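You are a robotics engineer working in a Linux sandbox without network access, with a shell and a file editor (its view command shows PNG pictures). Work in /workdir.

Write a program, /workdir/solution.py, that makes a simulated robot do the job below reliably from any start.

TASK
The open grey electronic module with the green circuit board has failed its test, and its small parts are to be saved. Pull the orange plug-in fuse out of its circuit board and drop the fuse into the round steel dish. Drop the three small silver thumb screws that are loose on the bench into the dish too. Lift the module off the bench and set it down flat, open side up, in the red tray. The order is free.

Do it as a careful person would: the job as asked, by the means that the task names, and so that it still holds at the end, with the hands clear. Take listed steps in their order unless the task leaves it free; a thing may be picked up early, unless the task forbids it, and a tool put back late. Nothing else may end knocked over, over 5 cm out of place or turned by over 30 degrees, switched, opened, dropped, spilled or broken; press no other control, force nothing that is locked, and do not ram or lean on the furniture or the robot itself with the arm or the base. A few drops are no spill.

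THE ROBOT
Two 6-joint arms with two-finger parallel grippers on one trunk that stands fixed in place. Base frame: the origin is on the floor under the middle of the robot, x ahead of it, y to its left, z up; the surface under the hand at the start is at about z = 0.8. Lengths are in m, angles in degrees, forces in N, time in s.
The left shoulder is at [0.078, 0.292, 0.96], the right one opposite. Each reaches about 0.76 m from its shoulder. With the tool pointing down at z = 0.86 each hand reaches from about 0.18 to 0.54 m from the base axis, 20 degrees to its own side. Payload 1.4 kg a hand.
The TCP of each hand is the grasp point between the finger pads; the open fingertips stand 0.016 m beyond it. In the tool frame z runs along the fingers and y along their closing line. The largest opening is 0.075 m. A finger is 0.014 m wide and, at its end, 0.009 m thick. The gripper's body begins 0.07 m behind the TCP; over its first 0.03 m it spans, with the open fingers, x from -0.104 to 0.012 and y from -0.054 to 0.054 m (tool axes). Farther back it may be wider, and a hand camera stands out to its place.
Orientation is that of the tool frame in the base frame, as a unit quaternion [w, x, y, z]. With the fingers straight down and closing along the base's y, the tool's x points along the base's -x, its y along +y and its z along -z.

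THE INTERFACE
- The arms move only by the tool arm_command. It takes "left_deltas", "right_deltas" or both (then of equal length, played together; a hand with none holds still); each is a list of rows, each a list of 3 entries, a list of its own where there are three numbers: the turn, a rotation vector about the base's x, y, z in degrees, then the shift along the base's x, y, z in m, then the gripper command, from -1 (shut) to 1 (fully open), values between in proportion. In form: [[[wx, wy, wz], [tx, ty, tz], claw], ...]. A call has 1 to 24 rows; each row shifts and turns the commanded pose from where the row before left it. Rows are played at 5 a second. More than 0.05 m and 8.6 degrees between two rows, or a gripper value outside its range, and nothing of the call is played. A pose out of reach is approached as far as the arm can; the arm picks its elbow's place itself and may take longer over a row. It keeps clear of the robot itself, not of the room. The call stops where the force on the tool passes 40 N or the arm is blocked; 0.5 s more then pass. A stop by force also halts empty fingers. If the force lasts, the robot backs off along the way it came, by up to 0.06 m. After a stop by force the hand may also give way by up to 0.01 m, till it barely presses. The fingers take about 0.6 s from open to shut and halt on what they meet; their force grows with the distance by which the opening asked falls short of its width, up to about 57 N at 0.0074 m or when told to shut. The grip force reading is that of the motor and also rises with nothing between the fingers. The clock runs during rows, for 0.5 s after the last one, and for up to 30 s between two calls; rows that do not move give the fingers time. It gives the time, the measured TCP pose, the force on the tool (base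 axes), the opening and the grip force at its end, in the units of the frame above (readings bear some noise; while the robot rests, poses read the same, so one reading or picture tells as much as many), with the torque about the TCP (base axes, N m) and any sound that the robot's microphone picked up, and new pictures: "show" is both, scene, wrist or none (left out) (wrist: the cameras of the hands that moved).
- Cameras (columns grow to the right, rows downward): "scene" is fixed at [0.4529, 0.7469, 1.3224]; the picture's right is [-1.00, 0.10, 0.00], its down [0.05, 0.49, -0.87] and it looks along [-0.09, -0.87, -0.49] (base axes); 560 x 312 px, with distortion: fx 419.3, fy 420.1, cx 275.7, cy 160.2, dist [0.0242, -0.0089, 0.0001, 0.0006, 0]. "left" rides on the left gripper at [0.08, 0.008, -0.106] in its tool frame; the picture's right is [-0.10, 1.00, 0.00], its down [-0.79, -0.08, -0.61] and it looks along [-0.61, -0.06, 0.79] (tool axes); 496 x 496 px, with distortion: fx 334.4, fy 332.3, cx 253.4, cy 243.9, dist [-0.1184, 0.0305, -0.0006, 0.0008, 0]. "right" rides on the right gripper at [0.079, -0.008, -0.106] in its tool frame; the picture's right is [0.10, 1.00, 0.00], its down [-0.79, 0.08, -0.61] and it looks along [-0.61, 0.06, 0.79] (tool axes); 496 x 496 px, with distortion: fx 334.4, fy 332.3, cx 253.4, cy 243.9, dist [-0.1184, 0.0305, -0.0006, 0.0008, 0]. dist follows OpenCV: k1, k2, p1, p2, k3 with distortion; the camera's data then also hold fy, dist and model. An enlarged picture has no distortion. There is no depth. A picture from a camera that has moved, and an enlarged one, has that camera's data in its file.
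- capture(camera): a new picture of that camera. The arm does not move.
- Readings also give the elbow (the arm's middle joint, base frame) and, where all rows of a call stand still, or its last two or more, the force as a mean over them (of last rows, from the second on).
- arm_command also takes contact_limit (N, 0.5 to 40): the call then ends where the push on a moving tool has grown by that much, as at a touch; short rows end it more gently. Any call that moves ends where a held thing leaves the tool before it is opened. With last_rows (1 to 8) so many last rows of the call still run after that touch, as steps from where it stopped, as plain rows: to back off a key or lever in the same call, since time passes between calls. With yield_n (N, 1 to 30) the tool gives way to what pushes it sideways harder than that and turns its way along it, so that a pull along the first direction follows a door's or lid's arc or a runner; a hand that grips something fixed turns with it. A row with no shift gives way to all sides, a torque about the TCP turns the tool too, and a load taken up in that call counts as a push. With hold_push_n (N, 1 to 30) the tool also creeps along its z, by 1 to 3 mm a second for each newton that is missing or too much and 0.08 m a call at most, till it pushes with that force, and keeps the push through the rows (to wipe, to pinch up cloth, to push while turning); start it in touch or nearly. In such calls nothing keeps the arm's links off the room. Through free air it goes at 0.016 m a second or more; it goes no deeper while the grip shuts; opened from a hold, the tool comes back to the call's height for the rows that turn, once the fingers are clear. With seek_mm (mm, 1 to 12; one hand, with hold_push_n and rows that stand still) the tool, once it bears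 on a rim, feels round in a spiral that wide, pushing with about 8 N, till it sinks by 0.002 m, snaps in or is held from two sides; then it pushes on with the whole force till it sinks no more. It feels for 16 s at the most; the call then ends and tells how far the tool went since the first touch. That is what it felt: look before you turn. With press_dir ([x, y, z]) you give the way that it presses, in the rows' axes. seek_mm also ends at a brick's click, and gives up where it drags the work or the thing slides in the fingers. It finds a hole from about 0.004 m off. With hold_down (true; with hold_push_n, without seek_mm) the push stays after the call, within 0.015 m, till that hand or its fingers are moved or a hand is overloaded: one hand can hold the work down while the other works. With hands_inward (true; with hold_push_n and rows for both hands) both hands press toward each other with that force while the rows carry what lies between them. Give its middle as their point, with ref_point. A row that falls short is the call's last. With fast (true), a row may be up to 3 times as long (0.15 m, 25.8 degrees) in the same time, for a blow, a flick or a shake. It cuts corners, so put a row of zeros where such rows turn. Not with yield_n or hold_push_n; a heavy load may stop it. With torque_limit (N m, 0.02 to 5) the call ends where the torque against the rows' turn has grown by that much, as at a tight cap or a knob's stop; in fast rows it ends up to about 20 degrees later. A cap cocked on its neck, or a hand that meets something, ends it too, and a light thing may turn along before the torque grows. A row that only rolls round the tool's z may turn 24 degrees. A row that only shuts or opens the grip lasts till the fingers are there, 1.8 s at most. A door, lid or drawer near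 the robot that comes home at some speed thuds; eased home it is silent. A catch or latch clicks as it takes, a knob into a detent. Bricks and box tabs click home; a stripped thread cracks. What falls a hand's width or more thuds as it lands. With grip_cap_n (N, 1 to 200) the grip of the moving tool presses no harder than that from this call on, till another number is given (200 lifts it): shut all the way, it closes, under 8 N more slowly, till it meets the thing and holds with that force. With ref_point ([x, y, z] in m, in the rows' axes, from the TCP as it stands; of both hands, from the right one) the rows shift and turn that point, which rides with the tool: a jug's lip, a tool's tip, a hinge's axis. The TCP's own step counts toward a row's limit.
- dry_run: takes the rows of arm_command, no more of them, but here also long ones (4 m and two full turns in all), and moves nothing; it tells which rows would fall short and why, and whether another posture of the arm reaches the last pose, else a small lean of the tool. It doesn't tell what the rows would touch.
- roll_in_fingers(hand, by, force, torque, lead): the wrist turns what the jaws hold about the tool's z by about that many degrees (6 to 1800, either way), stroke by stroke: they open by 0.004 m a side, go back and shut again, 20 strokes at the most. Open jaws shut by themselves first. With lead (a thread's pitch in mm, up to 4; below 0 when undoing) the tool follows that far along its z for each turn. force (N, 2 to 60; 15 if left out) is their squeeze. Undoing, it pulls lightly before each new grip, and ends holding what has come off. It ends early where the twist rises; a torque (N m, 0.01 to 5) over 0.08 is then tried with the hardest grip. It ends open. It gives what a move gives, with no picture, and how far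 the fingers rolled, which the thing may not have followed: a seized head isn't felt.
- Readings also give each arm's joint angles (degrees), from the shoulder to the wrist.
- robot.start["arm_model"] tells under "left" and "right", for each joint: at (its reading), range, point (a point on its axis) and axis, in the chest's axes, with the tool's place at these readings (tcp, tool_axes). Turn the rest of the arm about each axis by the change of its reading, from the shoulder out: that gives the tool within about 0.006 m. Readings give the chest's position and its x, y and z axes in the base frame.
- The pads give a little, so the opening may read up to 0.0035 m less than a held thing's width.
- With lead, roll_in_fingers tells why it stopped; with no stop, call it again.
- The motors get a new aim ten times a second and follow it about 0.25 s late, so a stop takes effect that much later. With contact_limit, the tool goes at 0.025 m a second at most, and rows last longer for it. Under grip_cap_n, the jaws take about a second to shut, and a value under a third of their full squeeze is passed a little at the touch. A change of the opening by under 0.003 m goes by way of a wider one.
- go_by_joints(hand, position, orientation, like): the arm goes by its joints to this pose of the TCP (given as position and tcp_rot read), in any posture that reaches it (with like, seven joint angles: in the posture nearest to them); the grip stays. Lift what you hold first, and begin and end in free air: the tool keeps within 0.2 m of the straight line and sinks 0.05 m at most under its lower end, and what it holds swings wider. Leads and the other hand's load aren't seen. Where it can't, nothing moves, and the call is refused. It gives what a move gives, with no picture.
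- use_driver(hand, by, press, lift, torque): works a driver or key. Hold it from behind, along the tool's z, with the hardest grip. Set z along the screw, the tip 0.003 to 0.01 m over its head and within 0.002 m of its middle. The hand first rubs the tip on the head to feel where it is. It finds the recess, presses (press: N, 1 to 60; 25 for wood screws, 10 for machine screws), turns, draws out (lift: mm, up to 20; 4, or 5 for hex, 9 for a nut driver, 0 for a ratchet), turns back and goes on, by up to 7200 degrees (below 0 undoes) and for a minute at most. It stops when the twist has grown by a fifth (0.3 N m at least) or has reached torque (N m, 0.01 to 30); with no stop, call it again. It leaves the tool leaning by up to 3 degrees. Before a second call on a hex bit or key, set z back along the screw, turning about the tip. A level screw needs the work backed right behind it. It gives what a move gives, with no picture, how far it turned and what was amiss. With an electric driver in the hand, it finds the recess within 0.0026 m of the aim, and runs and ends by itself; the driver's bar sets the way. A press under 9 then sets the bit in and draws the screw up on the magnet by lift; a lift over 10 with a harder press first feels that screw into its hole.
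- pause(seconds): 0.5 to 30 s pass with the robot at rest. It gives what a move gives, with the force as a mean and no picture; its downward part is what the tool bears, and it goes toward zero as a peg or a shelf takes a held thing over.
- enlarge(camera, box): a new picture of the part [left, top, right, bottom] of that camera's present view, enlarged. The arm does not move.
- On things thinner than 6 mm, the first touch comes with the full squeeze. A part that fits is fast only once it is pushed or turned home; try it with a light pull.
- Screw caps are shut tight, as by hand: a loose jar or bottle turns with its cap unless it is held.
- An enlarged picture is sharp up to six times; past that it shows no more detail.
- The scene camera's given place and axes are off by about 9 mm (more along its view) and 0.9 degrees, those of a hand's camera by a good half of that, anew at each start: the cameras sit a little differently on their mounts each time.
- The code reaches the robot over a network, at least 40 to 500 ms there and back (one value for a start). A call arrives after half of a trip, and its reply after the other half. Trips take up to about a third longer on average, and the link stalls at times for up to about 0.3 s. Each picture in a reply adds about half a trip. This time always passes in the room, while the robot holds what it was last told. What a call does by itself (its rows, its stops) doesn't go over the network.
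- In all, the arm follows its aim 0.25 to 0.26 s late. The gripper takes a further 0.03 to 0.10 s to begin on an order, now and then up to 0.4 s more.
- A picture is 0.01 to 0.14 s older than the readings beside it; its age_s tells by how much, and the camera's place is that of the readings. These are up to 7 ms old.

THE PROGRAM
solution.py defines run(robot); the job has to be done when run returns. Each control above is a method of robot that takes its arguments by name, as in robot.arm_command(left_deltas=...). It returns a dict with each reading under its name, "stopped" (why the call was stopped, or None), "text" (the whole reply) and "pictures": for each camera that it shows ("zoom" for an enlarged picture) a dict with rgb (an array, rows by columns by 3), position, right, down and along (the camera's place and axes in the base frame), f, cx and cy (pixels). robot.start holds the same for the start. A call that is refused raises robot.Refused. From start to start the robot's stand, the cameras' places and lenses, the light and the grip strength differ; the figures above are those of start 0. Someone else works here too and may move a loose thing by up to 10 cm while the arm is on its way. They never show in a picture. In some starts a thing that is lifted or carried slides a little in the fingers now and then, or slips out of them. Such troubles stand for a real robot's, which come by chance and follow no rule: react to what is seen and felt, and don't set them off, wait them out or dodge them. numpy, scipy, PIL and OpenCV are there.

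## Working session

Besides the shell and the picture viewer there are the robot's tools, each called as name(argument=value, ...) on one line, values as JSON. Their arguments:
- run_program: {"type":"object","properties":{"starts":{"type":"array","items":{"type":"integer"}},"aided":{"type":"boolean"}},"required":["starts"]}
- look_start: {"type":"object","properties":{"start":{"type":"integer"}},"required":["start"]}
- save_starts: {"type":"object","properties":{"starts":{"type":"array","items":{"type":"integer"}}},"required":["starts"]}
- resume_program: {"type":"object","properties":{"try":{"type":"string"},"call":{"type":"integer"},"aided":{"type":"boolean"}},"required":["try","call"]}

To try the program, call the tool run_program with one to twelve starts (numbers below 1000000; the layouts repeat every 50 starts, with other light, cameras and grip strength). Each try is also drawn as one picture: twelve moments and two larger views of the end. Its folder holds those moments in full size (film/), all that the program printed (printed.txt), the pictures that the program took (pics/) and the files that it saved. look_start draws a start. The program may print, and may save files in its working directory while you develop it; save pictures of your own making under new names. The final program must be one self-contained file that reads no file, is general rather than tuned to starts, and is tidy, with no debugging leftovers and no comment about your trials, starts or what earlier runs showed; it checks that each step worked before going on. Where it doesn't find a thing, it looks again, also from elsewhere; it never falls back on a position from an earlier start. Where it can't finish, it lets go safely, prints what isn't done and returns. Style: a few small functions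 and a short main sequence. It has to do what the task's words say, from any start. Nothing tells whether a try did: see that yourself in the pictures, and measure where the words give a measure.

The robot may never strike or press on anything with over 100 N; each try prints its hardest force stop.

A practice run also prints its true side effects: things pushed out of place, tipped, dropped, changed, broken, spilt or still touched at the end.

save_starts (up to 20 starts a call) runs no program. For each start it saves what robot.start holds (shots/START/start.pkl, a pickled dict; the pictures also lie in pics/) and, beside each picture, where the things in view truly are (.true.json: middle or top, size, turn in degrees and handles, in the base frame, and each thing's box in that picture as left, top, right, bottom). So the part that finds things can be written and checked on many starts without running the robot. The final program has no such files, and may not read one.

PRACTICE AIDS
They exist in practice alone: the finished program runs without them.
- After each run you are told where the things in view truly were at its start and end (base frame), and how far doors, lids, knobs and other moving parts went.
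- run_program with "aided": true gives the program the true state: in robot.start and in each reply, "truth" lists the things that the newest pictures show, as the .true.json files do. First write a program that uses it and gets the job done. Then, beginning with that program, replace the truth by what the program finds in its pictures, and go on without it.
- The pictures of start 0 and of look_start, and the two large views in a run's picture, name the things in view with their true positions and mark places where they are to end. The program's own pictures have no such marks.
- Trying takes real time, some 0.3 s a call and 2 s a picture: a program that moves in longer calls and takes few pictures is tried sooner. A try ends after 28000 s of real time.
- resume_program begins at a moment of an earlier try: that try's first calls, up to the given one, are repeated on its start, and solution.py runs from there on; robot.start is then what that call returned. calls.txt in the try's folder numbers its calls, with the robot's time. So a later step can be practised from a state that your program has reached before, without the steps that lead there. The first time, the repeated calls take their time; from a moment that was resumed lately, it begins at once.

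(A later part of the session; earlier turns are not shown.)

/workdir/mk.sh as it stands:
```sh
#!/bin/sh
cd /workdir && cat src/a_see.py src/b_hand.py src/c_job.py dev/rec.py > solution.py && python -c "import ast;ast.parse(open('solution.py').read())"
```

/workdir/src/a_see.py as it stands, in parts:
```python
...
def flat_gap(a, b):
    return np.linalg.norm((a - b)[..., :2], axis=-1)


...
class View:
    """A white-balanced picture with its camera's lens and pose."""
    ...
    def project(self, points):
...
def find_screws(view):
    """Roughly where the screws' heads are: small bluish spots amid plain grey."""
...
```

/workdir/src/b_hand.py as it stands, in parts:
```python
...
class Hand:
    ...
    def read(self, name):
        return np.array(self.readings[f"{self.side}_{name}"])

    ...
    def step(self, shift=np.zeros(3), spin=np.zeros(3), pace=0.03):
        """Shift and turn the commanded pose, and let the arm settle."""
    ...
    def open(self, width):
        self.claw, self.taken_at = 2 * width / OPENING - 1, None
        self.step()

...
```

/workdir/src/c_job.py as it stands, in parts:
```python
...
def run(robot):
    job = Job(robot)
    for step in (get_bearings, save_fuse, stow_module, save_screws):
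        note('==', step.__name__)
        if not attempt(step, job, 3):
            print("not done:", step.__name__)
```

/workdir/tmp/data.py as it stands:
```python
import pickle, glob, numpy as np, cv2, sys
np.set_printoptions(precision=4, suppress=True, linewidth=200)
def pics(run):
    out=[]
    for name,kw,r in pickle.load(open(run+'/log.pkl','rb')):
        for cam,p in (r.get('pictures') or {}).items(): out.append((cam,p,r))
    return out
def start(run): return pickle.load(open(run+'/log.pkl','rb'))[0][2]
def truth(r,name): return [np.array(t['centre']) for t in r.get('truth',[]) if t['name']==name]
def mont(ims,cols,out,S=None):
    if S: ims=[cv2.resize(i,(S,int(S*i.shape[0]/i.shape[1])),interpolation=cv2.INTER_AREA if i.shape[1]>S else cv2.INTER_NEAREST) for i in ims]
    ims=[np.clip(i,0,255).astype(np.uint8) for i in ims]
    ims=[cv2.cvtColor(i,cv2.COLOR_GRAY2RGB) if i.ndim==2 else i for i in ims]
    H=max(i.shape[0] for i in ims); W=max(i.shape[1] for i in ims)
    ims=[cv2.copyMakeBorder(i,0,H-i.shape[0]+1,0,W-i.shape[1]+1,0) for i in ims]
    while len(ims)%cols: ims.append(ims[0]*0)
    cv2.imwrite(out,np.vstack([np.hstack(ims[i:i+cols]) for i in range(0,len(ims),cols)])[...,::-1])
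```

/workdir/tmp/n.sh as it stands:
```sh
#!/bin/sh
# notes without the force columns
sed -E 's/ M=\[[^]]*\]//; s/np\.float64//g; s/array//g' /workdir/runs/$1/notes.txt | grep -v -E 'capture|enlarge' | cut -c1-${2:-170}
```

View /workdir/tmp/a.png

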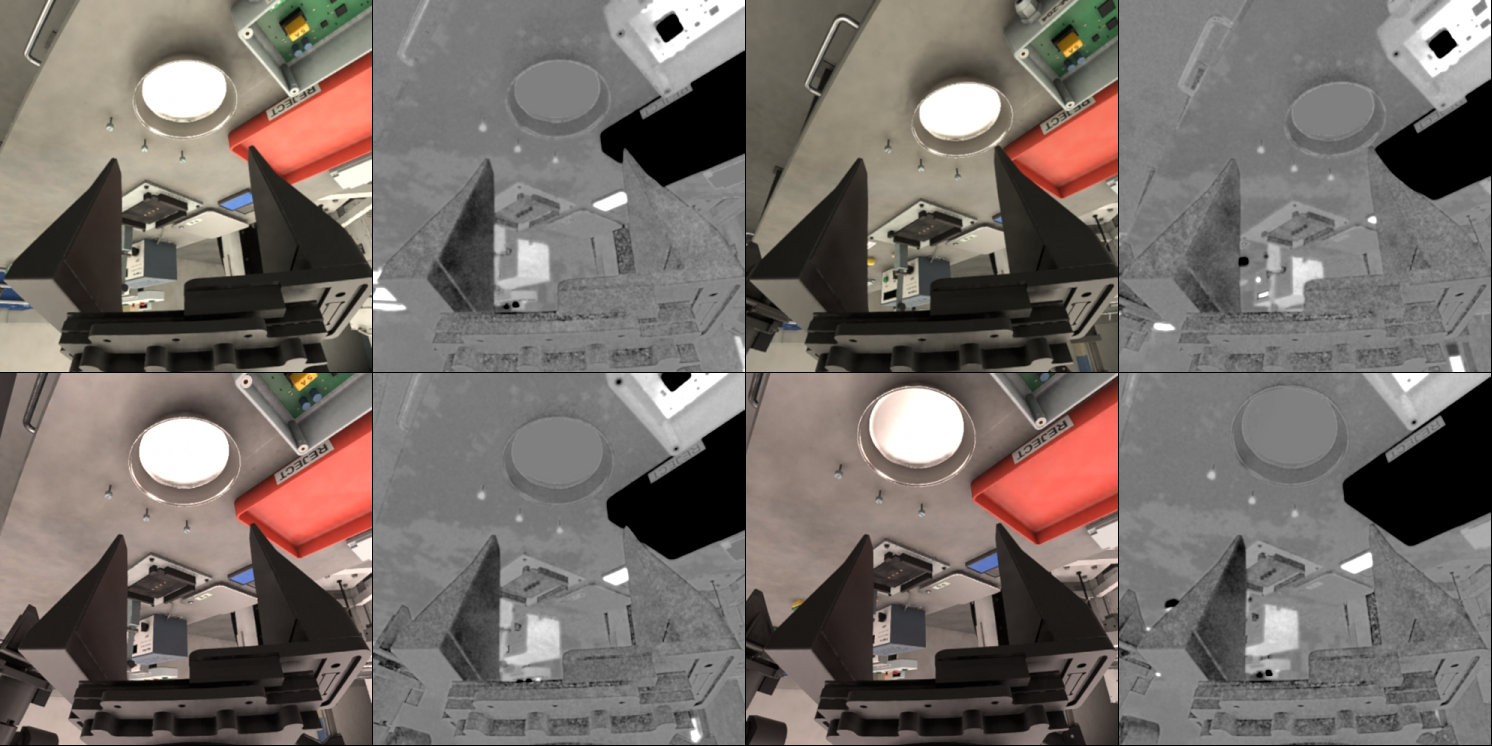

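```bash
cd /workdir && python - <<'E'
s=open('src/c_job.py').read()
s=s.replace('''            print("not done:", step.__name__)
''','''            print("not done:", step.__name__)
            if step is get_bearings:
                return
''')
open('src/c_job.py','w').write(s)
E
./mk.sh
```

```text
(no output)
```

run_program(starts=[15,16,18,19,20,21,22,23,24,25,26,27], aided=true)

```text
start 15: the program ran to its end; ended at 264 s after 191 calls; force stops 0; side effects: none; picture: runs/016_start15/film.png
truly, at the start (base frame, m): electronic module middle [0.488, 0.17, 0.83], turned -90.0 degrees; plug-in fuse middle [0.496, 0.13, 0.828], turned -90.0 degrees; steel parts dish middle [0.48, -0.04, 0.821], turned -90.0 degrees; lid thumb screw middle [0.43, -0.17, 0.813], turned -90.0 degrees; lid thumb screw middle [0.51, -0.18, 0.813], turned -90.0 degrees; lid thumb screw middle [0.59, -0.16, 0.813], turned -90.0 degrees; reject tray middle [0.73, 0.07, 0.82], turned -90.0 degrees; left bench drawer middle [0.47, -0.15, 0.675], slid to 0.0 (shut 0.0, open 0.36)
truly, at the end (base frame, m): electronic module middle [0.715, 0.07, 0.834], turned -89.0 degrees; plug-in fuse middle [0.487, -0.049, 0.819], turned -134.0 degrees; steel parts dish middle [0.48, -0.04, 0.821], turned -90.0 degrees; lid thumb screw middle [0.495, -0.02, 0.82], turned -21.0 degrees; lid thumb screw middle [0.447, -0.075, 0.82], turned -45.0 degrees; lid thumb screw middle [0.525, -0.034, 0.82], turned -91.0 degrees; reject tray middle [0.73, 0.07, 0.82], turned -90.0 degrees; left bench drawer middle [0.47, -0.15, 0.675], slid to 0.0 (shut 0.0, open 0.36)
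truly, parts that move: left bench drawer slides from 0 (shut) to 360 (open) mm: 0 at the start, 0 to 0 on the way, 0 at the end; contact pins slides from 0 (shut) to 2 (open) mm: -0 at the start, -0 to -0 on the way, -0 at the end; bench scale tare button slides from 0 (shut) to 2 (open) mm: -0 at the start, -0 to -0 on the way, -0 at the end; red nest clamp turns from -2 (shut) to 95 (open) degrees: 95 at the start, 95 to 95 on the way, 95 at the end
save_screws: the screw is no longer in its place

start 16: the program ran to its end; ended at 232 s after 175 calls; force stops 0; side effects: none; picture: runs/016_start16/film.png
truly, at the start (base frame, m): electronic module middle [0.388, 0.17, 0.83], turned -90.0 degrees; plug-in fuse middle [0.396, 0.13, 0.828], turned -90.0 degrees; steel parts dish middle [0.38, -0.04, 0.821], turned -90.0 degrees; lid thumb screw middle [0.33, -0.17, 0.813], turned -90.0 degrees; lid thumb screw middle [0.41, -0.18, 0.813], turned -90.0 degrees; lid thumb screw middle [0.49, -0.16, 0.813], turned -90.0 degrees; reject tray middle [0.63, 0.07, 0.82], turned -90.0 degrees; left bench drawer middle [0.37, -0.15, 0.675], slid to 0.0 (shut 0.0, open 0.36)
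truly, at the end (base frame, m): electronic module middle [0.614, 0.07, 0.834], turned -89.0 degrees; plug-in fuse middle [0.388, -0.043, 0.819], turned -141.0 degrees; steel parts dish middle [0.38, -0.04, 0.821], turned -90.0 degrees; lid thumb screw middle [0.341, -0.07, 0.82], turned -56.0 degrees; lid thumb screw middle [0.356, -0.073, 0.82], turned -40.0 degrees; lid thumb screw middle [0.371, -0.055, 0.827], turned 0.0 degrees; reject tray middle [0.63, 0.07, 0.82], turned -90.0 degrees; red nest clamp middle [0.61, -0.579, 1.022], turned to 95.0 degrees (shut -2.0, open 95.0)
truly, parts that move: left bench drawer slides from 0 (shut) to 360 (open) mm: 0 at the start, 0 to 0 on the way, 0 at the end; red nest clamp turns from -2 (shut) to 95 (open) degrees: 95 at the start, 95 to 95 on the way, 95 at the end

start 18: the program ran to its end; ended at 270 s after 189 calls; force stops 0; side effects: none; picture: runs/016_start18/film.png
truly, at the start (base frame, m): electronic module middle [0.388, 0.22, 0.83], turned -90.0 degrees; plug-in fuse middle [0.396, 0.18, 0.828], turned -90.0 degrees; steel parts dish middle [0.38, 0.01, 0.821], turned -90.0 degrees; lid thumb screw middle [0.33, -0.12, 0.813], turned -90.0 degrees; lid thumb screw middle [0.41, -0.13, 0.813], turned -90.0 degrees; lid thumb screw middle [0.49, -0.11, 0.813], turned -90.0 degrees; reject tray middle [0.63, 0.12, 0.82], turned -90.0 degrees; contact pins middle [0.61, -0.37, 0.816], slid to -0.0 (shut 0.0, open 0.002); left bench drawer middle [0.37, -0.1, 0.675], slid to 0.0 (shut 0.0, open 0.36); ink pad middle [0.81, -0.165, 0.808], turned -90.0 degrees
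truly, at the end (base frame, m): electronic module middle [0.622, 0.117, 0.834], turned -90.0 degrees; plug-in fuse middle [0.378, 0.013, 0.819], turned -133.0 degrees; steel parts dish middle [0.38, 0.01, 0.821], turned -90.0 degrees; lid thumb screw middle [0.363, -0.002, 0.827], turned -69.0 degrees; lid thumb screw middle [0.379, 0.005, 0.831], turned -46.0 degrees; lid thumb screw middle [0.378, 0.03, 0.825], turned -6.0 degrees; reject tray middle [0.63, 0.12, 0.82], turned -90.0 degrees; contact pins middle [0.61, -0.37, 0.816], slid to -0.0 (shut 0.0, open 0.002); red nest clamp middle [0.61, -0.529, 1.022], turned to 95.0 degrees (shut -2.0, open 95.0)
truly, parts that move: contact pins slides from 0 (shut) to 2 (open) mm: -0 at the start, -0 to -0 on the way, -0 at the end; left bench drawer slides from 0 (shut) to 360 (open) mm: 0 at the start, 0 to 0 on the way, 0 at the end; red nest clamp turns from -2 (shut) to 95 (open) degrees: 95 at the start, 95 to 95 on the way, 95 at the end

start 19: the program ran to its end; ended at 321 s after 202 calls; force stops 0; side effects: none; picture: runs/016_start19/film.png
truly, at the start (base frame, m): electronic module middle [0.438, 0.12, 0.83], turned -90.0 degrees; plug-in fuse middle [0.446, 0.08, 0.828], turned -90.0 degrees; steel parts dish middle [0.43, -0.09, 0.821], turned -90.0 degrees; lid thumb screw middle [0.38, -0.22, 0.813], turned -90.0 degrees; lid thumb screw middle [0.46, -0.23, 0.813], turned -90.0 degrees; lid thumb screw middle [0.54, -0.21, 0.813], turned -90.0 degrees; reject tray middle [0.68, 0.02, 0.82], turned -90.0 degrees; left bench drawer middle [0.42, -0.2, 0.675], slid to 0.0 (shut 0.0, open 0.36)
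truly, at the end (base frame, m): electronic module middle [0.659, 0.019, 0.834], turned -89.0 degrees; plug-in fuse middle [0.422, -0.092, 0.819], turned -141.0 degrees; steel parts dish middle [0.43, -0.09, 0.821], turned -90.0 degrees; lid thumb screw middle [0.456, -0.095, 0.82], turned 4.0 degrees; lid thumb screw middle [0.446, -0.095, 0.82], turned 159.0 degrees; lid thumb screw middle [0.424, -0.14, 0.82], turned 17.0 degrees; reject tray middle [0.68, 0.02, 0.82], turned -90.0 degrees; left bench drawer middle [0.42, -0.2, 0.675], slid to 0.0 (shut 0.0, open 0.36)
truly, parts that move: left bench drawer slides from 0 (shut) to 360 (open) mm: 0 at the start, 0 to 0 on the way, 0 at the end; contact pins slides from 0 (shut) to 2 (open) mm: -0 at the start, -0 to -0 on the way, -0 at the end; bench scale tare button slides from 0 (shut) to 2 (open) mm: -0 at the start, -0 to -0 on the way, -0 at the end
save_screws: the screw is no longer in its place
save_screws: the screw is no longer in its place
save_screws: the screw is no longer in its place
not done: save_screws

start 20: the program ran to its end; ended at 254 s after 188 calls; force stops 0; side effects: none; picture: runs/016_start20/film.png
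truly, at the start (base frame, m): electronic module middle [0.438, 0.22, 0.83], turned -90.0 degrees; plug-in fuse middle [0.446, 0.18, 0.828], turned -90.0 degrees; steel parts dish middle [0.43, 0.01, 0.821], turned -90.0 degrees; lid thumb screw middle [0.38, -0.12, 0.813], turned -90.0 degrees; lid thumb screw middle [0.46, -0.13, 0.813], turned -90.0 degrees; lid thumb screw middle [0.54, -0.11, 0.813], turned -90.0 degrees; reject tray middle [0.68, 0.12, 0.82], turned -90.0 degrees; left bench drawer middle [0.42, -0.1, 0.675], slid to 0.0 (shut 0.0, open 0.36)
truly, at the end (base frame, m): electronic module middle [0.437, 0.218, 0.83], turned -90.0 degrees; plug-in fuse middle [0.443, -0.001, 0.819], turned -136.0 degrees; steel parts dish middle [0.43, 0.01, 0.821], turned -90.0 degrees; lid thumb screw middle [0.429, 0.014, 0.819], turned -60.0 degrees; lid thumb screw middle [0.437, 0.022, 0.82], turned -79.0 degrees; reject tray middle [0.68, 0.12, 0.82], turned -90.0 degrees; red nest clamp middle [0.66, -0.529, 1.022], turned to 95.0 degrees (shut -2.0, open 95.0); left bench drawer middle [0.42, -0.1, 0.675], slid to 0.0 (shut 0.0, open 0.36)
truly, parts that move: left bench drawer slides from 0 (shut) to 360 (open) mm: 0 at the start, 0 to 0 on the way, 0 at the end; red nest clamp turns from -2 (shut) to 95 (open) degrees: 95 at the start, 95 to 95 on the way, 95 at the end; contact pins slides from 0 (shut) to 2 (open) mm: -0 at the start, -0 to -0 on the way, -0 at the end; bench scale tare button slides from 0 (shut) to 2 (open) mm: -0 at the start, -0 to -0 on the way, -0 at the end
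stow_module: the module is not to be seen
stow_module: the module is not to be seen
stow_module: the module is not to be seen
not done: stow_module

start 21: the program ran to its end; ended at 252 s after 185 calls; force stops 0; side effects: none; picture: runs/016_start21/film.png
truly, at the start (base frame, m): electronic module middle [0.488, 0.17, 0.83], turned -90.0 degrees; plug-in fuse middle [0.496, 0.13, 0.828], turned -90.0 degrees; steel parts dish middle [0.48, -0.04, 0.821], turned -90.0 degrees; lid thumb screw middle [0.43, -0.17, 0.813], turned -90.0 degrees; lid thumb screw middle [0.51, -0.18, 0.813], turned -90.0 degrees; lid thumb screw middle [0.59, -0.16, 0.813], turned -90.0 degrees; reject tray middle [0.73, 0.07, 0.82], turned -90.0 degrees; left bench drawer middle [0.47, -0.15, 0.675], slid to 0.0 (shut 0.0, open 0.36)
truly, at the end (base frame, m): electronic module middle [0.709, 0.072, 0.834], turned -89.0 degrees; plug-in fuse middle [0.503, -0.056, 0.819], turned -127.0 degrees; steel parts dish middle [0.48, -0.04, 0.821], turned -90.0 degrees; lid thumb screw middle [0.485, -0.022, 0.82], turned 110.0 degrees; lid thumb screw middle [0.483, -0.011, 0.82], turned 89.0 degrees; lid thumb screw middle [0.526, -0.027, 0.82], turned -80.0 degrees; reject tray middle [0.73, 0.07, 0.82], turned -90.0 degrees; left bench drawer middle [0.47, -0.15, 0.675], slid to 0.0 (shut 0.0, open 0.36)
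truly, parts that move: left bench drawer slides from 0 (shut) to 360 (open) mm: 0 at the start, 0 to 0 on the way, 0 at the end; contact pins slides from 0 (shut) to 2 (open) mm: -0 at the start, -0 to -0 on the way, -0 at the end; bench scale tare button slides from 0 (shut) to 2 (open) mm: -0 at the start, -0 to -0 on the way, -0 at the end

start 22: the program ran to its end; ended at 251 s after 185 calls; force stops 0; side effects: none; picture: runs/016_start22/film.png
truly, at the start (base frame, m): electronic module middle [0.388, 0.17, 0.83], turned -90.0 degrees; plug-in fuse middle [0.396, 0.13, 0.828], turned -90.0 degrees; steel parts dish middle [0.38, -0.04, 0.821], turned -90.0 degrees; lid thumb screw middle [0.33, -0.17, 0.813], turned -90.0 degrees; lid thumb screw middle [0.41, -0.18, 0.813], turned -90.0 degrees; lid thumb screw middle [0.49, -0.16, 0.813], turned -90.0 degrees; reject tray middle [0.63, 0.07, 0.82], turned -90.0 degrees; left bench drawer middle [0.37, -0.15, 0.675], slid to 0.0 (shut 0.0, open 0.36)
truly, at the end (base frame, m): electronic module middle [0.616, 0.068, 0.834], turned -90.0 degrees; plug-in fuse middle [0.37, -0.023, 0.819], turned -168.0 degrees; steel parts dish middle [0.38, -0.04, 0.821], turned -90.0 degrees; lid thumb screw middle [0.365, -0.054, 0.827], turned -31.0 degrees; lid thumb screw middle [0.384, -0.045, 0.82], turned -61.0 degrees; lid thumb screw middle [0.382, -0.036, 0.821], turned -45.0 degrees; reject tray middle [0.63, 0.07, 0.82], turned -90.0 degrees; red nest clamp middle [0.61, -0.579, 1.022], turned to 95.0 degrees (shut -2.0, open 95.0)
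truly, parts that move: left bench drawer slides from 0 (shut) to 360 (open) mm: 0 at the start, 0 to 0 on the way, 0 at the end; red nest clamp turns from -2 (shut) to 95 (open) degrees: 95 at the start, 95 to 95 on the way, 95 at the end

start 23: the program ran to its end; ended at 262 s after 173 calls; force stops 0; side effects: none; picture: runs/016_start23/film.png
truly, at the start (base frame, m): electronic module middle [0.438, 0.17, 0.83], turned -90.0 degrees; plug-in fuse middle [0.446, 0.13, 0.828], turned -90.0 degrees; steel parts dish middle [0.43, -0.04, 0.821], turned -90.0 degrees; lid thumb screw middle [0.38, -0.17, 0.813], turned -90.0 degrees; lid thumb screw middle [0.46, -0.18, 0.813], turned -90.0 degrees; lid thumb screw middle [0.54, -0.16, 0.813], turned -90.0 degrees; reject tray middle [0.68, 0.07, 0.82], turned -90.0 degrees; left bench drawer middle [0.42, -0.15, 0.675], slid to 0.0 (shut 0.0, open 0.36)
truly, at the end (base frame, m): electronic module middle [0.658, 0.07, 0.834], turned -90.0 degrees; plug-in fuse middle [0.435, -0.045, 0.819], turned -131.0 degrees; steel parts dish middle [0.43, -0.04, 0.821], turned -90.0 degrees; lid thumb screw middle [0.434, -0.042, 0.83], turned -56.0 degrees; lid thumb screw middle [0.479, -0.036, 0.82], turned 2.0 degrees; lid thumb screw middle [0.43, -0.022, 0.82], turned 106.0 degrees; reject tray middle [0.68, 0.07, 0.82], turned -90.0 degrees; left bench drawer middle [0.42, -0.15, 0.675], slid to 0.0 (shut 0.0, open 0.36)
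truly, parts that move: left bench drawer slides from 0 (shut) to 360 (open) mm: 0 at the start, 0 to 0 on the way, 0 at the end; red nest clamp turns from -2 (shut) to 95 (open) degrees: 95 at the start, 95 to 95 on the way, 95 at the end; contact pins slides from 0 (shut) to 2 (open) mm: -0 at the start, -0 to -0 on the way, -0 at the end; bench scale tare button slides from 0 (shut) to 2 (open) mm: -0 at the start, -0 to -0 on the way, -0 at the end

start 24: the program ran to its end; ended at 273 s after 184 calls; force stops 0; side effects: none; picture: runs/016_start24/film.png
truly, at the start (base frame, m): electronic module middle [0.388, 0.22, 0.83], turned -90.0 degrees; plug-in fuse middle [0.396, 0.18, 0.828], turned -90.0 degrees; steel parts dish middle [0.38, 0.01, 0.821], turned -90.0 degrees; lid thumb screw middle [0.33, -0.12, 0.813], turned -90.0 degrees; lid thumb screw middle [0.41, -0.13, 0.813], turned -90.0 degrees; lid thumb screw middle [0.49, -0.11, 0.813], turned -90.0 degrees; reject tray middle [0.63, 0.12, 0.82], turned -90.0 degrees; contact pins middle [0.61, -0.37, 0.816], slid to -0.0 (shut 0.0, open 0.002); left bench drawer middle [0.37, -0.1, 0.675], slid to 0.0 (shut 0.0, open 0.36); red nest clamp middle [0.61, -0.529, 1.022], turned to 95.0 degrees (shut -2.0, open 95.0); ink pad middle [0.81, -0.165, 0.808], turned -90.0 degrees
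truly, at the end (base frame, m): electronic module middle [0.614, 0.119, 0.834], turned -89.0 degrees; plug-in fuse middle [0.371, 0.008, 0.819], turned -133.0 degrees; steel parts dish middle [0.38, 0.01, 0.821], turned -90.0 degrees; lid thumb screw middle [0.395, 0.008, 0.82], turned -173.0 degrees; lid thumb screw middle [0.376, -0.036, 0.82], turned -7.0 degrees; reject tray middle [0.63, 0.12, 0.82], turned -90.0 degrees; red nest clamp middle [0.61, -0.529, 1.022], turned to 95.0 degrees (shut -2.0, open 95.0)
truly, parts that move: contact pins slides from 0 (shut) to 2 (open) mm: -0 at the start, -0 to -0 on the way, -0 at the end; left bench drawer slides from 0 (shut) to 360 (open) mm: 0 at the start, 0 to 0 on the way, 0 at the end; red nest clamp turns from -2 (shut) to 95 (open) degrees: 95 at the start, 95 to 95 on the way, 95 at the end
get_bearings: the left fingertips are not to be seen

start 25: the program ran to its end; ended at 244 s after 183 calls; force stops 0; side effects: none; picture: runs/016_start25/film.png
truly, at the start (base frame, m): electronic module middle [0.438, 0.12, 0.83], turned -90.0 degrees; plug-in fuse middle [0.446, 0.08, 0.828], turned -90.0 degrees; steel parts dish middle [0.43, -0.09, 0.821], turned -90.0 degrees; lid thumb screw middle [0.38, -0.22, 0.813], turned -90.0 degrees; lid thumb screw middle [0.46, -0.23, 0.813], turned -90.0 degrees; lid thumb screw middle [0.54, -0.21, 0.813], turned -90.0 degrees; reject tray middle [0.68, 0.02, 0.82], turned -90.0 degrees; left bench drawer middle [0.42, -0.2, 0.675], slid to 0.0 (shut 0.0, open 0.36)
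truly, at the end (base frame, m): electronic module middle [0.658, 0.021, 0.834], turned -91.0 degrees; plug-in fuse middle [0.423, -0.091, 0.819], turned -138.0 degrees; steel parts dish middle [0.43, -0.09, 0.821], turned -90.0 degrees; lid thumb screw middle [0.451, -0.106, 0.82], turned 129.0 degrees; lid thumb screw middle [0.448, -0.086, 0.819], turned -176.0 degrees; lid thumb screw middle [0.447, -0.074, 0.82], turned -88.0 degrees; reject tray middle [0.68, 0.02, 0.82], turned -90.0 degrees; left bench drawer middle [0.42, -0.2, 0.675], slid to 0.0 (shut 0.0, open 0.36)
truly, parts that move: left bench drawer slides from 0 (shut) to 360 (open) mm: 0 at the start, 0 to 0 on the way, 0 at the end; contact pins slides from 0 (shut) to 2 (open) mm: -0 at the start, -0 to -0 on the way, -0 at the end; bench scale tare button slides from 0 (shut) to 2 (open) mm: -0 at the start, -0 to -0 on the way, -0 at the end

start 26: the program ran to its end; ended at 276 s after 184 calls; force stops 0; side effects: none; picture: runs/016_start26/film.png
truly, at the start (base frame, m): electronic module middle [0.438, 0.22, 0.83], turned -90.0 degrees; plug-in fuse middle [0.446, 0.18, 0.828], turned -90.0 degrees; steel parts dish middle [0.43, 0.01, 0.821], turned -90.0 degrees; lid thumb screw middle [0.46, -0.13, 0.813], turned -90.0 degrees; lid thumb screw middle [0.54, -0.11, 0.813], turned -90.0 degrees; reject tray middle [0.68, 0.12, 0.82], turned -90.0 degrees; left bench drawer middle [0.42, -0.1, 0.675], slid to 0.0 (shut 0.0, open 0.36); red nest clamp middle [0.66, -0.529, 1.022], turned to 95.0 degrees (shut -2.0, open 95.0); record card middle [0.58, -0.66, 0.8], turned -87.0 degrees; bench scale tare button middle [0.822, -0.411, 0.819], slid to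 -0.0 (shut 0.0, open 0.002)
truly, at the end (base frame, m): electronic module middle [0.67, 0.12, 0.834], turned -89.0 degrees; plug-in fuse middle [0.414, 0.012, 0.819], turned -143.0 degrees; steel parts dish middle [0.43, 0.01, 0.821], turned -90.0 degrees; lid thumb screw middle [0.443, -0.001, 0.82], turned 159.0 degrees; lid thumb screw middle [0.435, 0.002, 0.819], turned -54.0 degrees; lid thumb screw middle [0.444, 0.013, 0.82], turned -58.0 degrees; reject tray middle [0.68, 0.12, 0.82], turned -90.0 degrees; red nest clamp middle [0.66, -0.529, 1.022], turned to 95.0 degrees (shut -2.0, open 95.0); left bench drawer middle [0.42, -0.1, 0.675], slid to 0.0 (shut 0.0, open 0.36)
truly, parts that move: left bench drawer slides from 0 (shut) to 360 (open) mm: 0 at the start, 0 to 0 on the way, 0 at the end; red nest clamp turns from -2 (shut) to 95 (open) degrees: 95 at the start, 95 to 95 on the way, 95 at the end; bench scale tare button slides from 0 (shut) to 2 (open) mm: -0 at the start, -0 to -0 on the way, -0 at the end

start 27: the program ran to its end; ended at 351 s after 208 calls; force stops 0; side effects: none; picture: runs/016_start27/film.png
truly, at the start (base frame, m): electronic module middle [0.488, 0.17, 0.83], turned -90.0 degrees; plug-in fuse middle [0.496, 0.13, 0.828], turned -90.0 degrees; steel parts dish middle [0.48, -0.04, 0.821], turned -90.0 degrees; lid thumb screw middle [0.43, -0.17, 0.813], turned -90.0 degrees; lid thumb screw middle [0.51, -0.18, 0.813], turned -90.0 degrees; lid thumb screw middle [0.59, -0.16, 0.813], turned -90.0 degrees; reject tray middle [0.73, 0.07, 0.82], turned -90.0 degrees; left bench drawer middle [0.47, -0.15, 0.675], slid to 0.0 (shut 0.0, open 0.36)
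truly, at the end (base frame, m): electronic module middle [0.706, 0.071, 0.834], turned -90.0 degrees; plug-in fuse middle [0.483, -0.041, 0.819], turned -135.0 degrees; steel parts dish middle [0.48, -0.04, 0.821], turned -90.0 degrees; lid thumb screw middle [0.445, -0.066, 0.82], turned 148.0 degrees; lid thumb screw middle [0.516, -0.06, 0.82], turned 85.0 degrees; lid thumb screw middle [0.5, -0.027, 0.827], turned -11.0 degrees; reject tray middle [0.73, 0.07, 0.82], turned -90.0 degrees; left bench drawer middle [0.47, -0.15, 0.675], slid to 0.0 (shut 0.0, open 0.36)
truly, parts that move: left bench drawer slides from 0 (shut) to 360 (open) mm: 0 at the start, 0 to 0 on the way, 0 at the end; contact pins slides from 0 (shut) to 2 (open) mm: -0 at the start, -0 to -0 on the way, -0 at the end; bench scale tare button slides from 0 (shut) to 2 (open) mm: -0 at the start, -0 to -0 on the way, -0 at the end
stow_module: the left arm stopped in row 4 (left hand): the arm was blocked; the commanded pose is now the mea
```

```bash
cd /workdir; for r in 15 19; do echo == $r; sh tmp/n.sh 016_start$r | grep -E 'loose|SETBACK|screw '; done; echo == 20; sh tmp/n.sh 016_start20 | sed -n '/== stow/,/== save_scr/p' | grep -v '#' | head -30; echo == 24; sh tmp/n.sh 016_start24 | grep -E 'mount|level'; echo == 27;  sh tmp/n.sh 016_start27 250 | sed -n '/== stow/,/SETBACK/p'
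```

```text
== 15
   loose [([ 0.4335, -0.171 ,  0.8225]), ([ 0.5143, -0.1806,  0.8225]), ([ 0.5936, -0.1602,  0.8225])]
   screw [ 0.4326 -0.1679  0.8232] w 12.05 len 0.0129
   screw [ 0.4321 -0.1674  0.8249] w 12.23 len 0.0156
   loose [([ 0.5138, -0.1812,  0.8225]), ([ 0.5939, -0.1605,  0.8225])]
   screw [ 0.5135 -0.1803  0.8236] w 12.08 len 0.0133
   screw [ 0.5132 -0.1798  0.8246] w 12.21 len 0.016
   loose [([ 0.5934, -0.1603,  0.8225])]
   screw [ 0.5961 -0.1601  0.8241] w 12.14 len 0.017
   screw [ 0.5965 -0.1591  0.8247] w 12.31 len 0.0207
   loose [([ 0.2679, -0.0427,  0.8225])]
SETBACK the screw is no longer in its place
   loose []
== 19
   loose [([ 0.3814, -0.2264,  0.8225]), ([ 0.4611, -0.2382,  0.8225]), ([ 0.54  , -0.2205,  0.8225])]
   screw [ 0.382  -0.2205  0.8209] w 11.9 len 0.013
   screw [ 0.3827 -0.2181  0.8208] w 11.84 len 0.0151
   loose [([ 0.4613, -0.238 ,  0.8225]), ([ 0.5404, -0.2202,  0.8225])]
   screw [ 0.4626 -0.2328  0.8208] w 11.89 len 0.0132
   screw [ 0.4626 -0.2288  0.8207] w 11.83 len 0.015
   loose [([ 0.5397, -0.2194,  0.8225])]
   screw [ 0.542  -0.2133  0.8224] w 11.99 len 0.0137
   screw [ 0.5427 -0.2089  0.8214] w 11.88 len 0.0163
   loose [([ 0.2419, -0.0804,  0.8225])]
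SETBACK the screw is no longer in its place
   loose [([ 0.2395, -0.0794,  0.8225])]
SETBACK the screw is no longer in its place
   loose [([ 0.24  , -0.0794,  0.8225])]
SETBACK the screw is no longer in its place
== 20
== stow_module
   search right tray [0.68  0.07  0.865] [0.6842 0.1282 0.803 ]
   search right tray [0.6842 0.1282 0.865 ] [0.6855 0.1273 0.803 ]
   search left module [0.4567 0.2113 0.8624] [0.4497 0.2146 0.825 ]
   module left [0.4562 0.2085 0.8625] [-0.3869  0.0348 -1.472 ]
SETBACK the module is not to be seen
   search right tray [0.6855 0.1273 0.865 ] [0.6859 0.1273 0.803 ]
   search left module [0.4562 0.2085 0.8625] [0.4496 0.2147 0.825 ]
   module left [0.4561 0.2082 0.8624] [-0.0455  0.0232 -1.2419]
   track 2 19.6 [0.4498 0.2184 0.8741] [ 0.6 -1.3 -2.1]
SETBACK the module is not to be seen
   search right tray [0.6859 0.1273 0.865 ] [0.6855 0.1273 0.803 ]
   search left module [0.4561 0.2082 0.8624] [0.4495 0.214  0.825 ]
   module left [0.4563 0.2083 0.8621] [-0.0492 -0.1595 -1.2447]
   track 2 21.0 [0.4501 0.2183 0.8742] [ 0.6 -1.5 -2.1]
SETBACK the module is not to be seen
== save_screws
== 24
   mount right [-1.7614 -2.2773  3.7937] 0.14461305116294804
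   level right [-0.1905  2.3121  0.0933] -0.0030115633373155593
   mount left [-2.4784  1.2496 -1.9393] 1.1439016173812875
   mount left [-2.6004  1.233  -2.1666] 0.9245203498144521
   level left [-0.9771  1.3293  0.334 ] 0.0002958880668151309
== 27
== stow_module
  #65 t=114 R d=[200.0, 302.0, 69.0] p=[482.7, -43.6, 1076.7] rv=[8.5, -33.1, 30.0] F=[1.9, 1.5, 3.3] op=0.2 gf=39 
   search right tray [0.68  0.07  0.865] [0.7396 0.0711 0.803 ]
  #67 t=116 R d=[15.0, -9.0, -2.0] p=[496.4, -51.2, 1066.1] rv=[8.2, -33.6, 28.4] F=[1.2, 1.4, 1.3] op=0.2 gf=39 
   search right tray [0.7396 0.0711 0.865 ] [0.742  0.0678 0.803 ]
  #69 t=120 L d=[137.0, -182.0, 37.0] p=[416.4, 164.9, 1041.0] rv=[-0.7, -21.8, 0.7] F=[-4.5, 2.8, -3.5] op=35.6 gf=0 
   search left module [0.5065 0.1717 0.8603] [0.4952 0.1751 0.825 ]
   module left [0.5028 0.1617 0.8596] [-0.0306 -0.1761  1.9016]
  #72 t=123 L d=[0.0, 0.0, 0.0] p=[415.5, 164.9, 1040.3] rv=[-0.6, -21.6, 0.6] F=[-3.7, 2.0, -2.1] op=31.5 gf=0 
  #73 t=125 L d=[66.0, 85.0, -123.0] p=[482.8, 247.3, 923.2] rv=[0.1, -55.9, 1.8] F=[-0.7, -0.4, 2.6] op=31.5 gf=0 
   track 2 3.6 [0.5113 0.1567 0.8636] [ 0.6 -0.7  2.2]
  #75 t=129 L d=[7.0, -3.0, -76.0] p=[490.0, 243.9, 845.4] rv=[0.0, -55.5, 1.4] F=[0.9, -0.1, 2.0] op=31.5 gf=0 
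  #76 t=130 L d=[0.0, 0.0, 0.0] p=[490.1, 242.1, 845.2] rv=[-0.8, -55.8, 2.6] F=[-0.3, 0.9, 2.8] op=3.9 gf=51 
  #77 t=133 L d=[19.0, -7.0, 27.0] p=[491.6, 241.8, 847.2] rv=[-1.3, -56.3, 2.9] F=[0.1, -0.4, -1.2] op=3.9 gf=51 
  #78 t=135 L d=[-0.0, -0.0, 66.0] p=[483.8, 246.1, 892.5] rv=[0.2, -53.1, 1.9] F=[-0.2, 0.7, -7.7] op=3.9 gf=51 
  #79 t=137 L d=[8.0, -4.0, 20.0] p=[491.3, 243.3, 908.4] rv=[-1.1, -54.8, 3.0] F=[-0.5, 0.2, -6.2] op=3.9 gf=51 
   steered [([0.483, 0.158, 0.889], -91.0, 2)]
  #80 t=142 L d=[234.0, -90.0, 7.0] p=[733.9, 153.9, 907.3] rv=[-3.0, -55.8, 1.0] F=[-12.4, 3.6, -6.3] op=3.9 gf=51 
  #81 t=144 L d=[-8.0, -0.0, 9.0] p=[709.5, 162.5, 871.3] rv=[0.1, -48.7, -0.6] F=[0.6, 0.9, -1.7] op=4.1 gf=51 {'stopped in row 4 (left hand)': 'the arm was blocked; the commanded pose is now the measured one', 'stopped': 'stopped in row 4 (left han
SETBACK the left arm stopped in row 4 (left hand): the arm was blocked; the commanded pose is now the measured one
```

```bash
cd /workdir && sh tmp/n.sh 016_start27 250 | sed -n '/SETBACK/,/== save_scr/p' | cut -c1-200; cat > tmp/t12.py <<'E'
import sys; sys.path.insert(0,'tmp')
from data import *
def note(*a): pass
exec(open('src/a_see.py').read())
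ims=[]
for run,pt in (('runs/016_start15',[0.2679,-0.0427,0.8225]),('runs/016_start19',[0.24,-0.0794,0.8225])):
    for k,(c,p,r) in enumerate(pics(run)):
        if c!='right': continue
        v=View(p); s=[x for x in find_screws(v) if flat_gap(x,np.array(pt))<0.03]
        if s:
            im=p['rgb'].copy(); px=v.project(s[0]); cv2.circle(im,tuple(px.astype(int)),14,(255,0,255),1); ims+=[im]; break
P=pics('runs/016_start20'); L=[p for c,p,r in P if c=='left']
ims+=[L[-3]['rgb'],L[-1]['rgb']]
mont(ims,4,'tmp/a.png',420)
E
python tmp/t12.py
```

```text
SETBACK the left arm stopped in row 4 (left hand): the arm was blocked; the commanded pose is now the measured one
  #82 t=146 L d=[0.0, 0.0, 41.0] p=[706.1, 164.1, 895.2] rv=[0.6, -46.9, -0.8] F=[-7.2, 1.4, -3.9] op=3.9 gf=52 
  #83 t=148 L d=[3.0, -2.0, 17.0] p=[708.8, 163.9, 895.9] rv=[0.7, -47.5, -0.7] F=[-3.3, 1.0, -5.5] op=3.9 gf=52 
  #84 t=149 L d=[1.0, -1.0, 16.0] p=[708.8, 163.0, 897.1] rv=[0.6, -47.6, -0.8] F=[2.6, -1.1, -5.5] op=3.9 gf=51 {'left hand out of reach, approached as far as the arm can': 'row 1 (row 1: the arm is 
  #85 t=151 L d=[1.0, -1.0, 15.0] p=[707.1, 163.7, 905.2] rv=[0.6, -47.6, -0.8] F=[0.4, 0.5, -7.0] op=3.9 gf=51 
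  #86 t=156 L d=[-217.0, 80.0, 7.0] p=[489.2, 241.5, 932.6] rv=[-0.5, -56.1, 1.3] F=[5.2, -1.9, -4.3] op=3.9 gf=51 
  #87 t=158 L d=[1.0, 2.0, -21.0] p=[489.7, 243.6, 922.9] rv=[-0.6, -57.1, 1.4] F=[-1.7, -0.8, -2.8] op=3.9 gf=51 
  #88 t=160 L d=[0.0, 0.0, -78.0] p=[491.7, 242.3, 853.2] rv=[-0.8, -57.0, 1.6] F=[-0.8, 0.1, -0.3] op=3.9 gf=51 
  #89 t=162 L d=[0.0, 0.0, 0.0] p=[502.2, 238.6, 865.2] rv=[-1.9, -60.4, 2.9] F=[-0.6, 1.0, -1.1] op=31.8 gf=0 
  #90 t=163 L d=[0.0, 0.0, 47.0] p=[506.1, 237.5, 915.9] rv=[-2.3, -61.7, 3.0] F=[-0.3, 0.2, -2.4] op=31.8 gf=0 
  #91 t=166 L d=[-226.0, 107.0, 81.0] p=[280.7, 341.5, 1000.1] rv=[-1.4, -16.3, 0.8] F=[-0.3, 0.1, -1.8] op=31.8 gf=0 
  #92 t=170 R d=[-217.0, -293.0, -74.0] p=[283.1, -346.0, 991.9] rv=[-0.8, -13.1, -0.2] F=[2.1, -0.2, 1.0] op=0.2 gf=39 
  #93 t=174 R d=[216.0, 292.0, 82.0] p=[494.5, -56.6, 1079.0] rv=[9.5, -35.0, 27.4] F=[-6.7, -5.0, -5.3] op=0.2 gf=39 
   search right tray [0.742  0.0678 0.865 ] [0.7391 0.0713 0.803 ]
  #95 t=177 L d=[131.0, -187.0, 41.0] p=[414.0, 155.1, 1044.1] rv=[-0.5, -22.4, 0.1] F=[-4.2, 2.4, -3.4] op=31.8 gf=0 
   search left module [0.5028 0.1617 0.8596] [0.4952 0.1704 0.825 ]
   module left [0.5021 0.1579 0.8602] [0.1196 0.014  1.1318]
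  #98 t=180 L d=[0.0, 0.0, 0.0] p=[414.0, 155.0, 1044.2] rv=[-0.5, -22.4, 0.1] F=[-3.2, 1.3, -2.9] op=31.8 gf=0 
  #99 t=183 L d=[68.0, 91.0, -126.0] p=[485.4, 247.1, 925.6] rv=[-0.4, -56.0, 1.3] F=[0.7, -0.2, 1.8] op=31.8 gf=0 
   track 2 3.5 [0.5097 0.1523 0.8642] [ 0.8 -0.6  1.3]
  #101 t=186 L d=[4.0, -7.0, -77.0] p=[489.9, 241.4, 844.7] rv=[-0.4, -55.4, 0.8] F=[0.9, 0.9, 2.2] op=31.8 gf=0 
  #102 t=188 L d=[0.0, 0.0, 0.0] p=[489.6, 239.0, 843.4] rv=[-1.3, -55.3, 2.3] F=[0.6, 0.7, 2.4] op=3.8 gf=51 
  #103 t=190 L d=[19.0, -7.0, 27.0] p=[490.7, 237.9, 845.2] rv=[-1.7, -55.7, 2.4] F=[-0.8, 1.5, -0.9] op=3.8 gf=51 
  #104 t=193 L d=[-0.0, -0.0, 65.0] p=[482.8, 242.5, 891.2] rv=[0.0, -52.7, 1.5] F=[0.4, 0.2, -7.1] op=3.8 gf=51 
  #105 t=194 L d=[8.0, -5.0, 19.0] p=[491.9, 239.4, 906.2] rv=[-1.3, -54.5, 2.6] F=[0.3, -0.3, -7.0] op=3.8 gf=51 
   steered [([0.485, 0.154, 0.889], -91.0, 1)]
  #106 t=200 L d=[229.0, -82.0, 7.0] p=[726.6, 158.9, 910.4] rv=[-3.2, -56.1, 1.9] F=[-9.2, 2.7, -5.9] op=3.8 gf=51 
   steered [([0.719, 0.077, 0.888], -93.0, 1)]
   track 3 3.6 [0.7412 0.0779 0.9163] [-0.3  1.2 -2. ]
   watch tray [0.739  0.0705 0.803 ] 0.5 [0.2333 0.2693] module [0.0022 0.0074 0.1133] [-0.3  1.2 -2.5] [([0.719, 0.077, 0.888], -93.0, 1)]
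  #109 t=203 L d=[-6.0, -8.0, -3.0] p=[716.1, 151.4, 879.5] rv=[-0.7, -54.7, 3.1] F=[8.2, -2.9, -5.9] op=3.8 gf=51 
  #110 t=204 L d=[5.0, -1.0, 28.0] p=[724.8, 149.1, 911.0] rv=[-1.9, -58.2, 4.1] F=[8.1, -1.8, -5.3] op=3.8 gf=51 
   steered [([0.721, 0.067, 0.886], -90.0, 1)]
   track 3 0.1 [0.7414 0.0672 0.9152] [ 0.1 -0.4  0.1]
   watch tray [0.7395 0.0705 0.803 ] 0.5 [0.2327 0.2695] module [ 0.0019 -0.0034  0.1122] [ 0.1 -0.4 -0.4] [([0.721, 0.067, 0.886], -90.0, 1)]
  #113 t=208 L d=[-3.0, 3.0, -37.0] p=[717.6, 151.6, 873.2] rv=[-1.6, -57.2, 4.3] F=[7.0, -1.7, -5.9] op=3.8 gf=51 
   steered [([0.714, 0.069, 0.848], -90.0, 1)]
   track 3 0.0 [0.7346 0.0691 0.8771] [0.3 0.5 0.5]
   watch tray [0.7394 0.0706 0.803 ] 0.5 [0.2326 0.2689] module [-0.0048 -0.0015  0.0741] [ 0.3  0.5 -0. ] [([0.714, 0.069, 0.848], -90.0, 1)]
  #116 t=212 L d=[0.0, 0.0, -17.0] p=[719.6, 151.7, 868.7] rv=[-1.8, -58.2, 4.5] F=[4.4, -1.2, -5.0] op=3.8 gf=51 
  #117 t=214 L d=[-19.0, 7.0, -27.0] p=[709.0, 154.4, 859.1] rv=[-1.3, -56.2, 4.5] F=[9.9, -2.7, -4.3] op=3.8 gf=50 
   down [([0.706, 0.071, 0.836], -90.0, 1)]
  #118 t=215 L d=[0.0, 0.0, 0.0] p=[718.6, 150.6, 890.6] rv=[-3.1, -60.4, 5.5] F=[0.7, -0.7, -0.3] op=25.0 gf=0 
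   open [([0.706, 0.071, 0.834], -90.0, 0)]
  #119 t=218 L d=[-10.0, 0.0, 60.0] p=[710.5, 150.6, 945.1] rv=[-3.2, -60.2, 5.5] F=[-0.1, 0.8, -2.7] op=25.0 gf=0 
  #120 t=222 L d=[-431.0, 194.0, 52.0] p=[284.1, 341.5, 1010.2] rv=[-1.0, -17.2, 0.8] F=[2.5, 0.5, 1.1] op=25.0 gf=0 
   track 4 1.3 [0.7265 0.0713 0.8622] [-0.3  0.3  0.7]
   watch tray [0.7395 0.0707 0.803 ] 0.5 [0.2336 0.2688] module [-0.013   0.0008  0.0592] [-0.3  0.3  0.2] [([0.706, 0.071, 0.834], -90.0, 0)]
  #123 t=227 R d=[-214.0, -290.0, -87.0] p=[283.7, -345.6, 985.9] rv=[-0.7, -12.3, 0.6] F=[3.0, 0.8, 0.9] op=0.2 gf=39 
== save_screws
```

View /workdir/tmp/a.png

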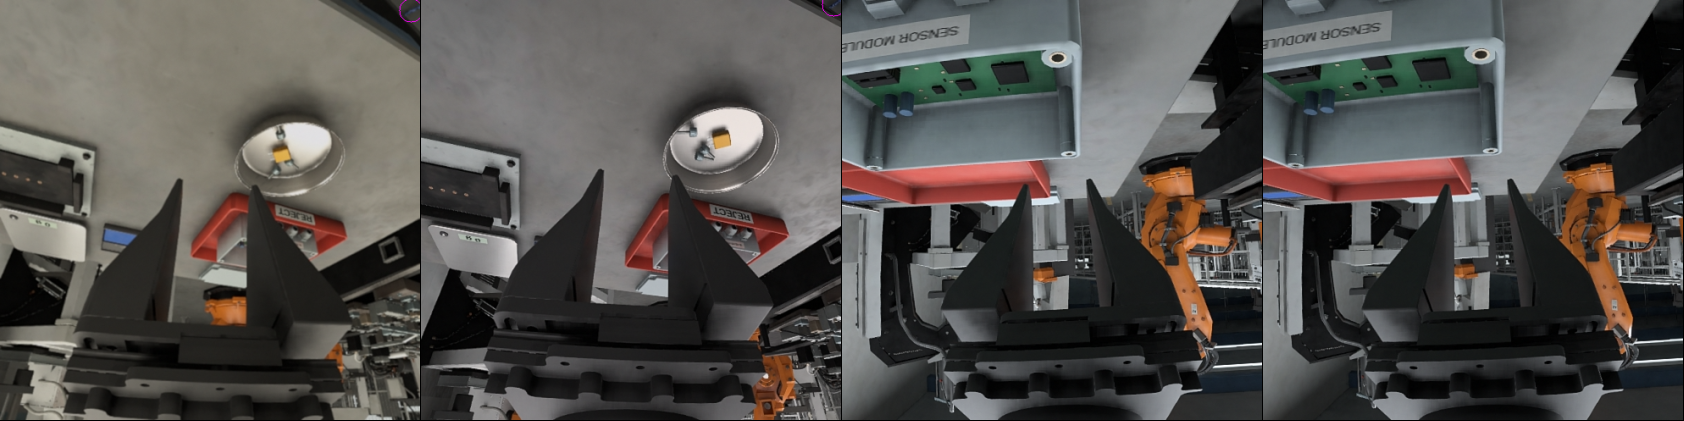

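```bash
cd /workdir && for r in runs/015_* runs/016_*; do echo $r $(grep -E 'level' $r/notes.txt | sed -E 's/ +level//' | cut -c1-45) '|' $(sed -n '/== stow/,/== save_scr/p' $r/notes.txt | grep -m1 -A8 'module left' | grep -E 'module left|track' | head -2| cut -c1-70); done | sed 's/runs.//; s/  */ /g'
```

```text
015_start11 right [-0.0415 5.2427 -0.0242] -0.007710883 left [ 0.9812 0.5657 -0.2205] 0.00318306518 | module left [0.4522 0.1557 0.86 ] [ 0.0357 -0.1855 -3.6434] track 3 0.5 [0.4484 0.1602 0.864 ] [ 0.9 -0.1 -3. ]
015_start12 right [-0.8301 5.4322 0.498 ] -0.012183565 left [-2.1139 -1.4672 0.4035] 0.00736562117 | module left [0.4014 0.2131 0.86 ] [0.3419 0.1676 1.003 ] track 3 0.2 [0.4058 0.211 0.861 ] [0. 0.2 1.2]
015_start15 right [ 0.2467 0.4106 -0.152 ] 0.0034626280 | module left [0.5101 0.1505 0.8624] [-2.2202 -1.9782 1.6679] track 2 6.4 [0.509 0.1561 0.8676] [-1.4 -3.3 1. ]
015_start16 right [ 0.9148 2.8135 -0.5371] -0.001812758 | module left [0.4039 0.1674 0.8516] [ 0.8603 1.2625 -1.7269] track 3 0.1 [0.4046 0.1649 0.8525] [ 1.1 1.1 -1.2]
015_start17 right [ 1.6392 5.3052 -1.1703] -0.008969428 left [-1.9146 1.2898 0.7116] 0.00366199700 | module left [0.4546 0.1665 0.8597] [ 0.0308 -0.0465 2.0045] track 2 2.9 [0.46 0.166 0.8635] [ 0.6 -0.8 2.2]
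015_start3 right [-0.4461 -0.8891 0.2705] 0.0048006493 left [-1.4869 0.5768 0.5815] 0.00331562834 | module left [0.502 0.1591 0.8589] [-0.0325 -0.085 -1.2496] track 2 1.3 [0.5033 0.1589 0.862 ] [-0.2 -0.4 -1.4]
016_start15 right [ 0.164 0.4862 -0.1048] 0.0041314408 left [-1.1276 2.8318 0.7983] 0.00081606485 | module left [0.501 0.1532 0.8602] [ 0.0658 0.0124 -0.1276] track 2 5.8 [0.5067 0.1523 0.8657] [ 0.9 -1. 0.3]
016_start16 right [ 1.094 2.7945 -0.6176] -0.001418454 left [ 0.3135 -1.089 -0.1948] 0.00610983932 | module left [0.4061 0.1689 0.8599] [ 0.0889 0.2799 -1.5203] track 3 0.0 [0.4051 0.1689 0.8606] [ 0.5 0. -1.2]
016_start18 right [-0.1116 4.7987 -0.0024] -0.004831569 left [-1.441 -2.9155 0.152 ] 0.00819746928 | module left [0.3999 0.2096 0.8607] [ 0.2677 0.2245 -0.5452] track 3 0.1 [0.4021 0.2078 0.8599] [ 0.1 0.4 -0.3]
016_start19 right [ 2.6866 0.4977 -1.3501] 0.0013733573 left [-1.8233 1.1071 0.7008] 0.00324452838 | module left [0.4512 0.1098 0.86 ] [-0.4597 0.0976 0.6358] track 2 3.6 [0.4578 0.1082 0.8643] [ 0.2 -0.7 0.9]
016_start20 right [-0.4506 -1.6884 0.2886] 0.0073207675 left [1.2154 5.9838 0.1089] -0.0014347631109 | module left [0.4562 0.2085 0.8625] [-0.3869 0.0348 -1.472 ]
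016_start21 right [-0.5949 -2.4276 0.3584] 0.0088611137 left [ 1.7382 2.6504 -0.2539] -0.0007294379 | module left [0.5035 0.1487 0.8598] [-0.1348 -0.3097 -2.602 ] track 2 8.7 [0.5046 0.1536 0.866 ] [ 0.8 -1.7 -1.6]
016_start22 right [ 1.2771 4.3964 -0.7448] -0.004192273 left [-2.5752 1.7381 0.7926] 0.00432553510 | module left [0.4035 0.1719 0.8599] [-0.296 0.2877 6.5587] track 2 9.1 [0.4152 0.168 0.8663] [-1.8 -0.5 6.9]
016_start23 right [ 0.7141 -1.09 -0.3662] 0.0043269004 left [ 0.6955 -0.4042 -0.2622] 0.00387174488 | module left [0.4569 0.1659 0.8597] [-0.1605 -0.1751 -2.3811] track 3 0.5 [0.4531 0.1689 0.8612] [ 1.1 -0.6 -1.6]
016_start24 right [-0.1905 2.3121 0.0933] -0.003011563 left [-0.9771 1.3293 0.334 ] 0.00029588806 | module left [0.4006 0.2062 0.8594] [ 0.0526 -0.0553 -0.4274] track 3 0.3 [0.4006 0.2084 0.864 ] [ 0. 0. -0.2]
016_start25 right [ 0.5185 -2.784 -0.226 ] 0.0108455829 left [-1.6299 -1.7825 0.1408] 0.00572742506 | module left [0.456 0.1219 0.8596] [ 0.2428 -0.3084 1.1479] track 2 0.2 [0.4583 0.1193 0.8603] [ 0.3 -0.3 1.3]
016_start26 right [-0.4644 1.5658 0.2734] -0.000378177 left [ 0.5539 -3.5176 -0.4076] 0.00839807999 | module left [0.4514 0.2141 0.8602] [ 0.1451 0.1284 -1.3661] track 2 0.5 [0.4509 0.2106 0.8588] [-0.1 0.5 -1.4]
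016_start27 right [-0.2345 -2.2884 0.1452] 0.0086969925 left [-0.4421 1.3612 0.346 ] 0.00307964237 | module left [0.5028 0.1617 0.8596] [-0.0306 -0.1761 1.9016] track 2 3.6 [0.5113 0.1567 0.8636] [ 0.6 -0.7 2.2]
```

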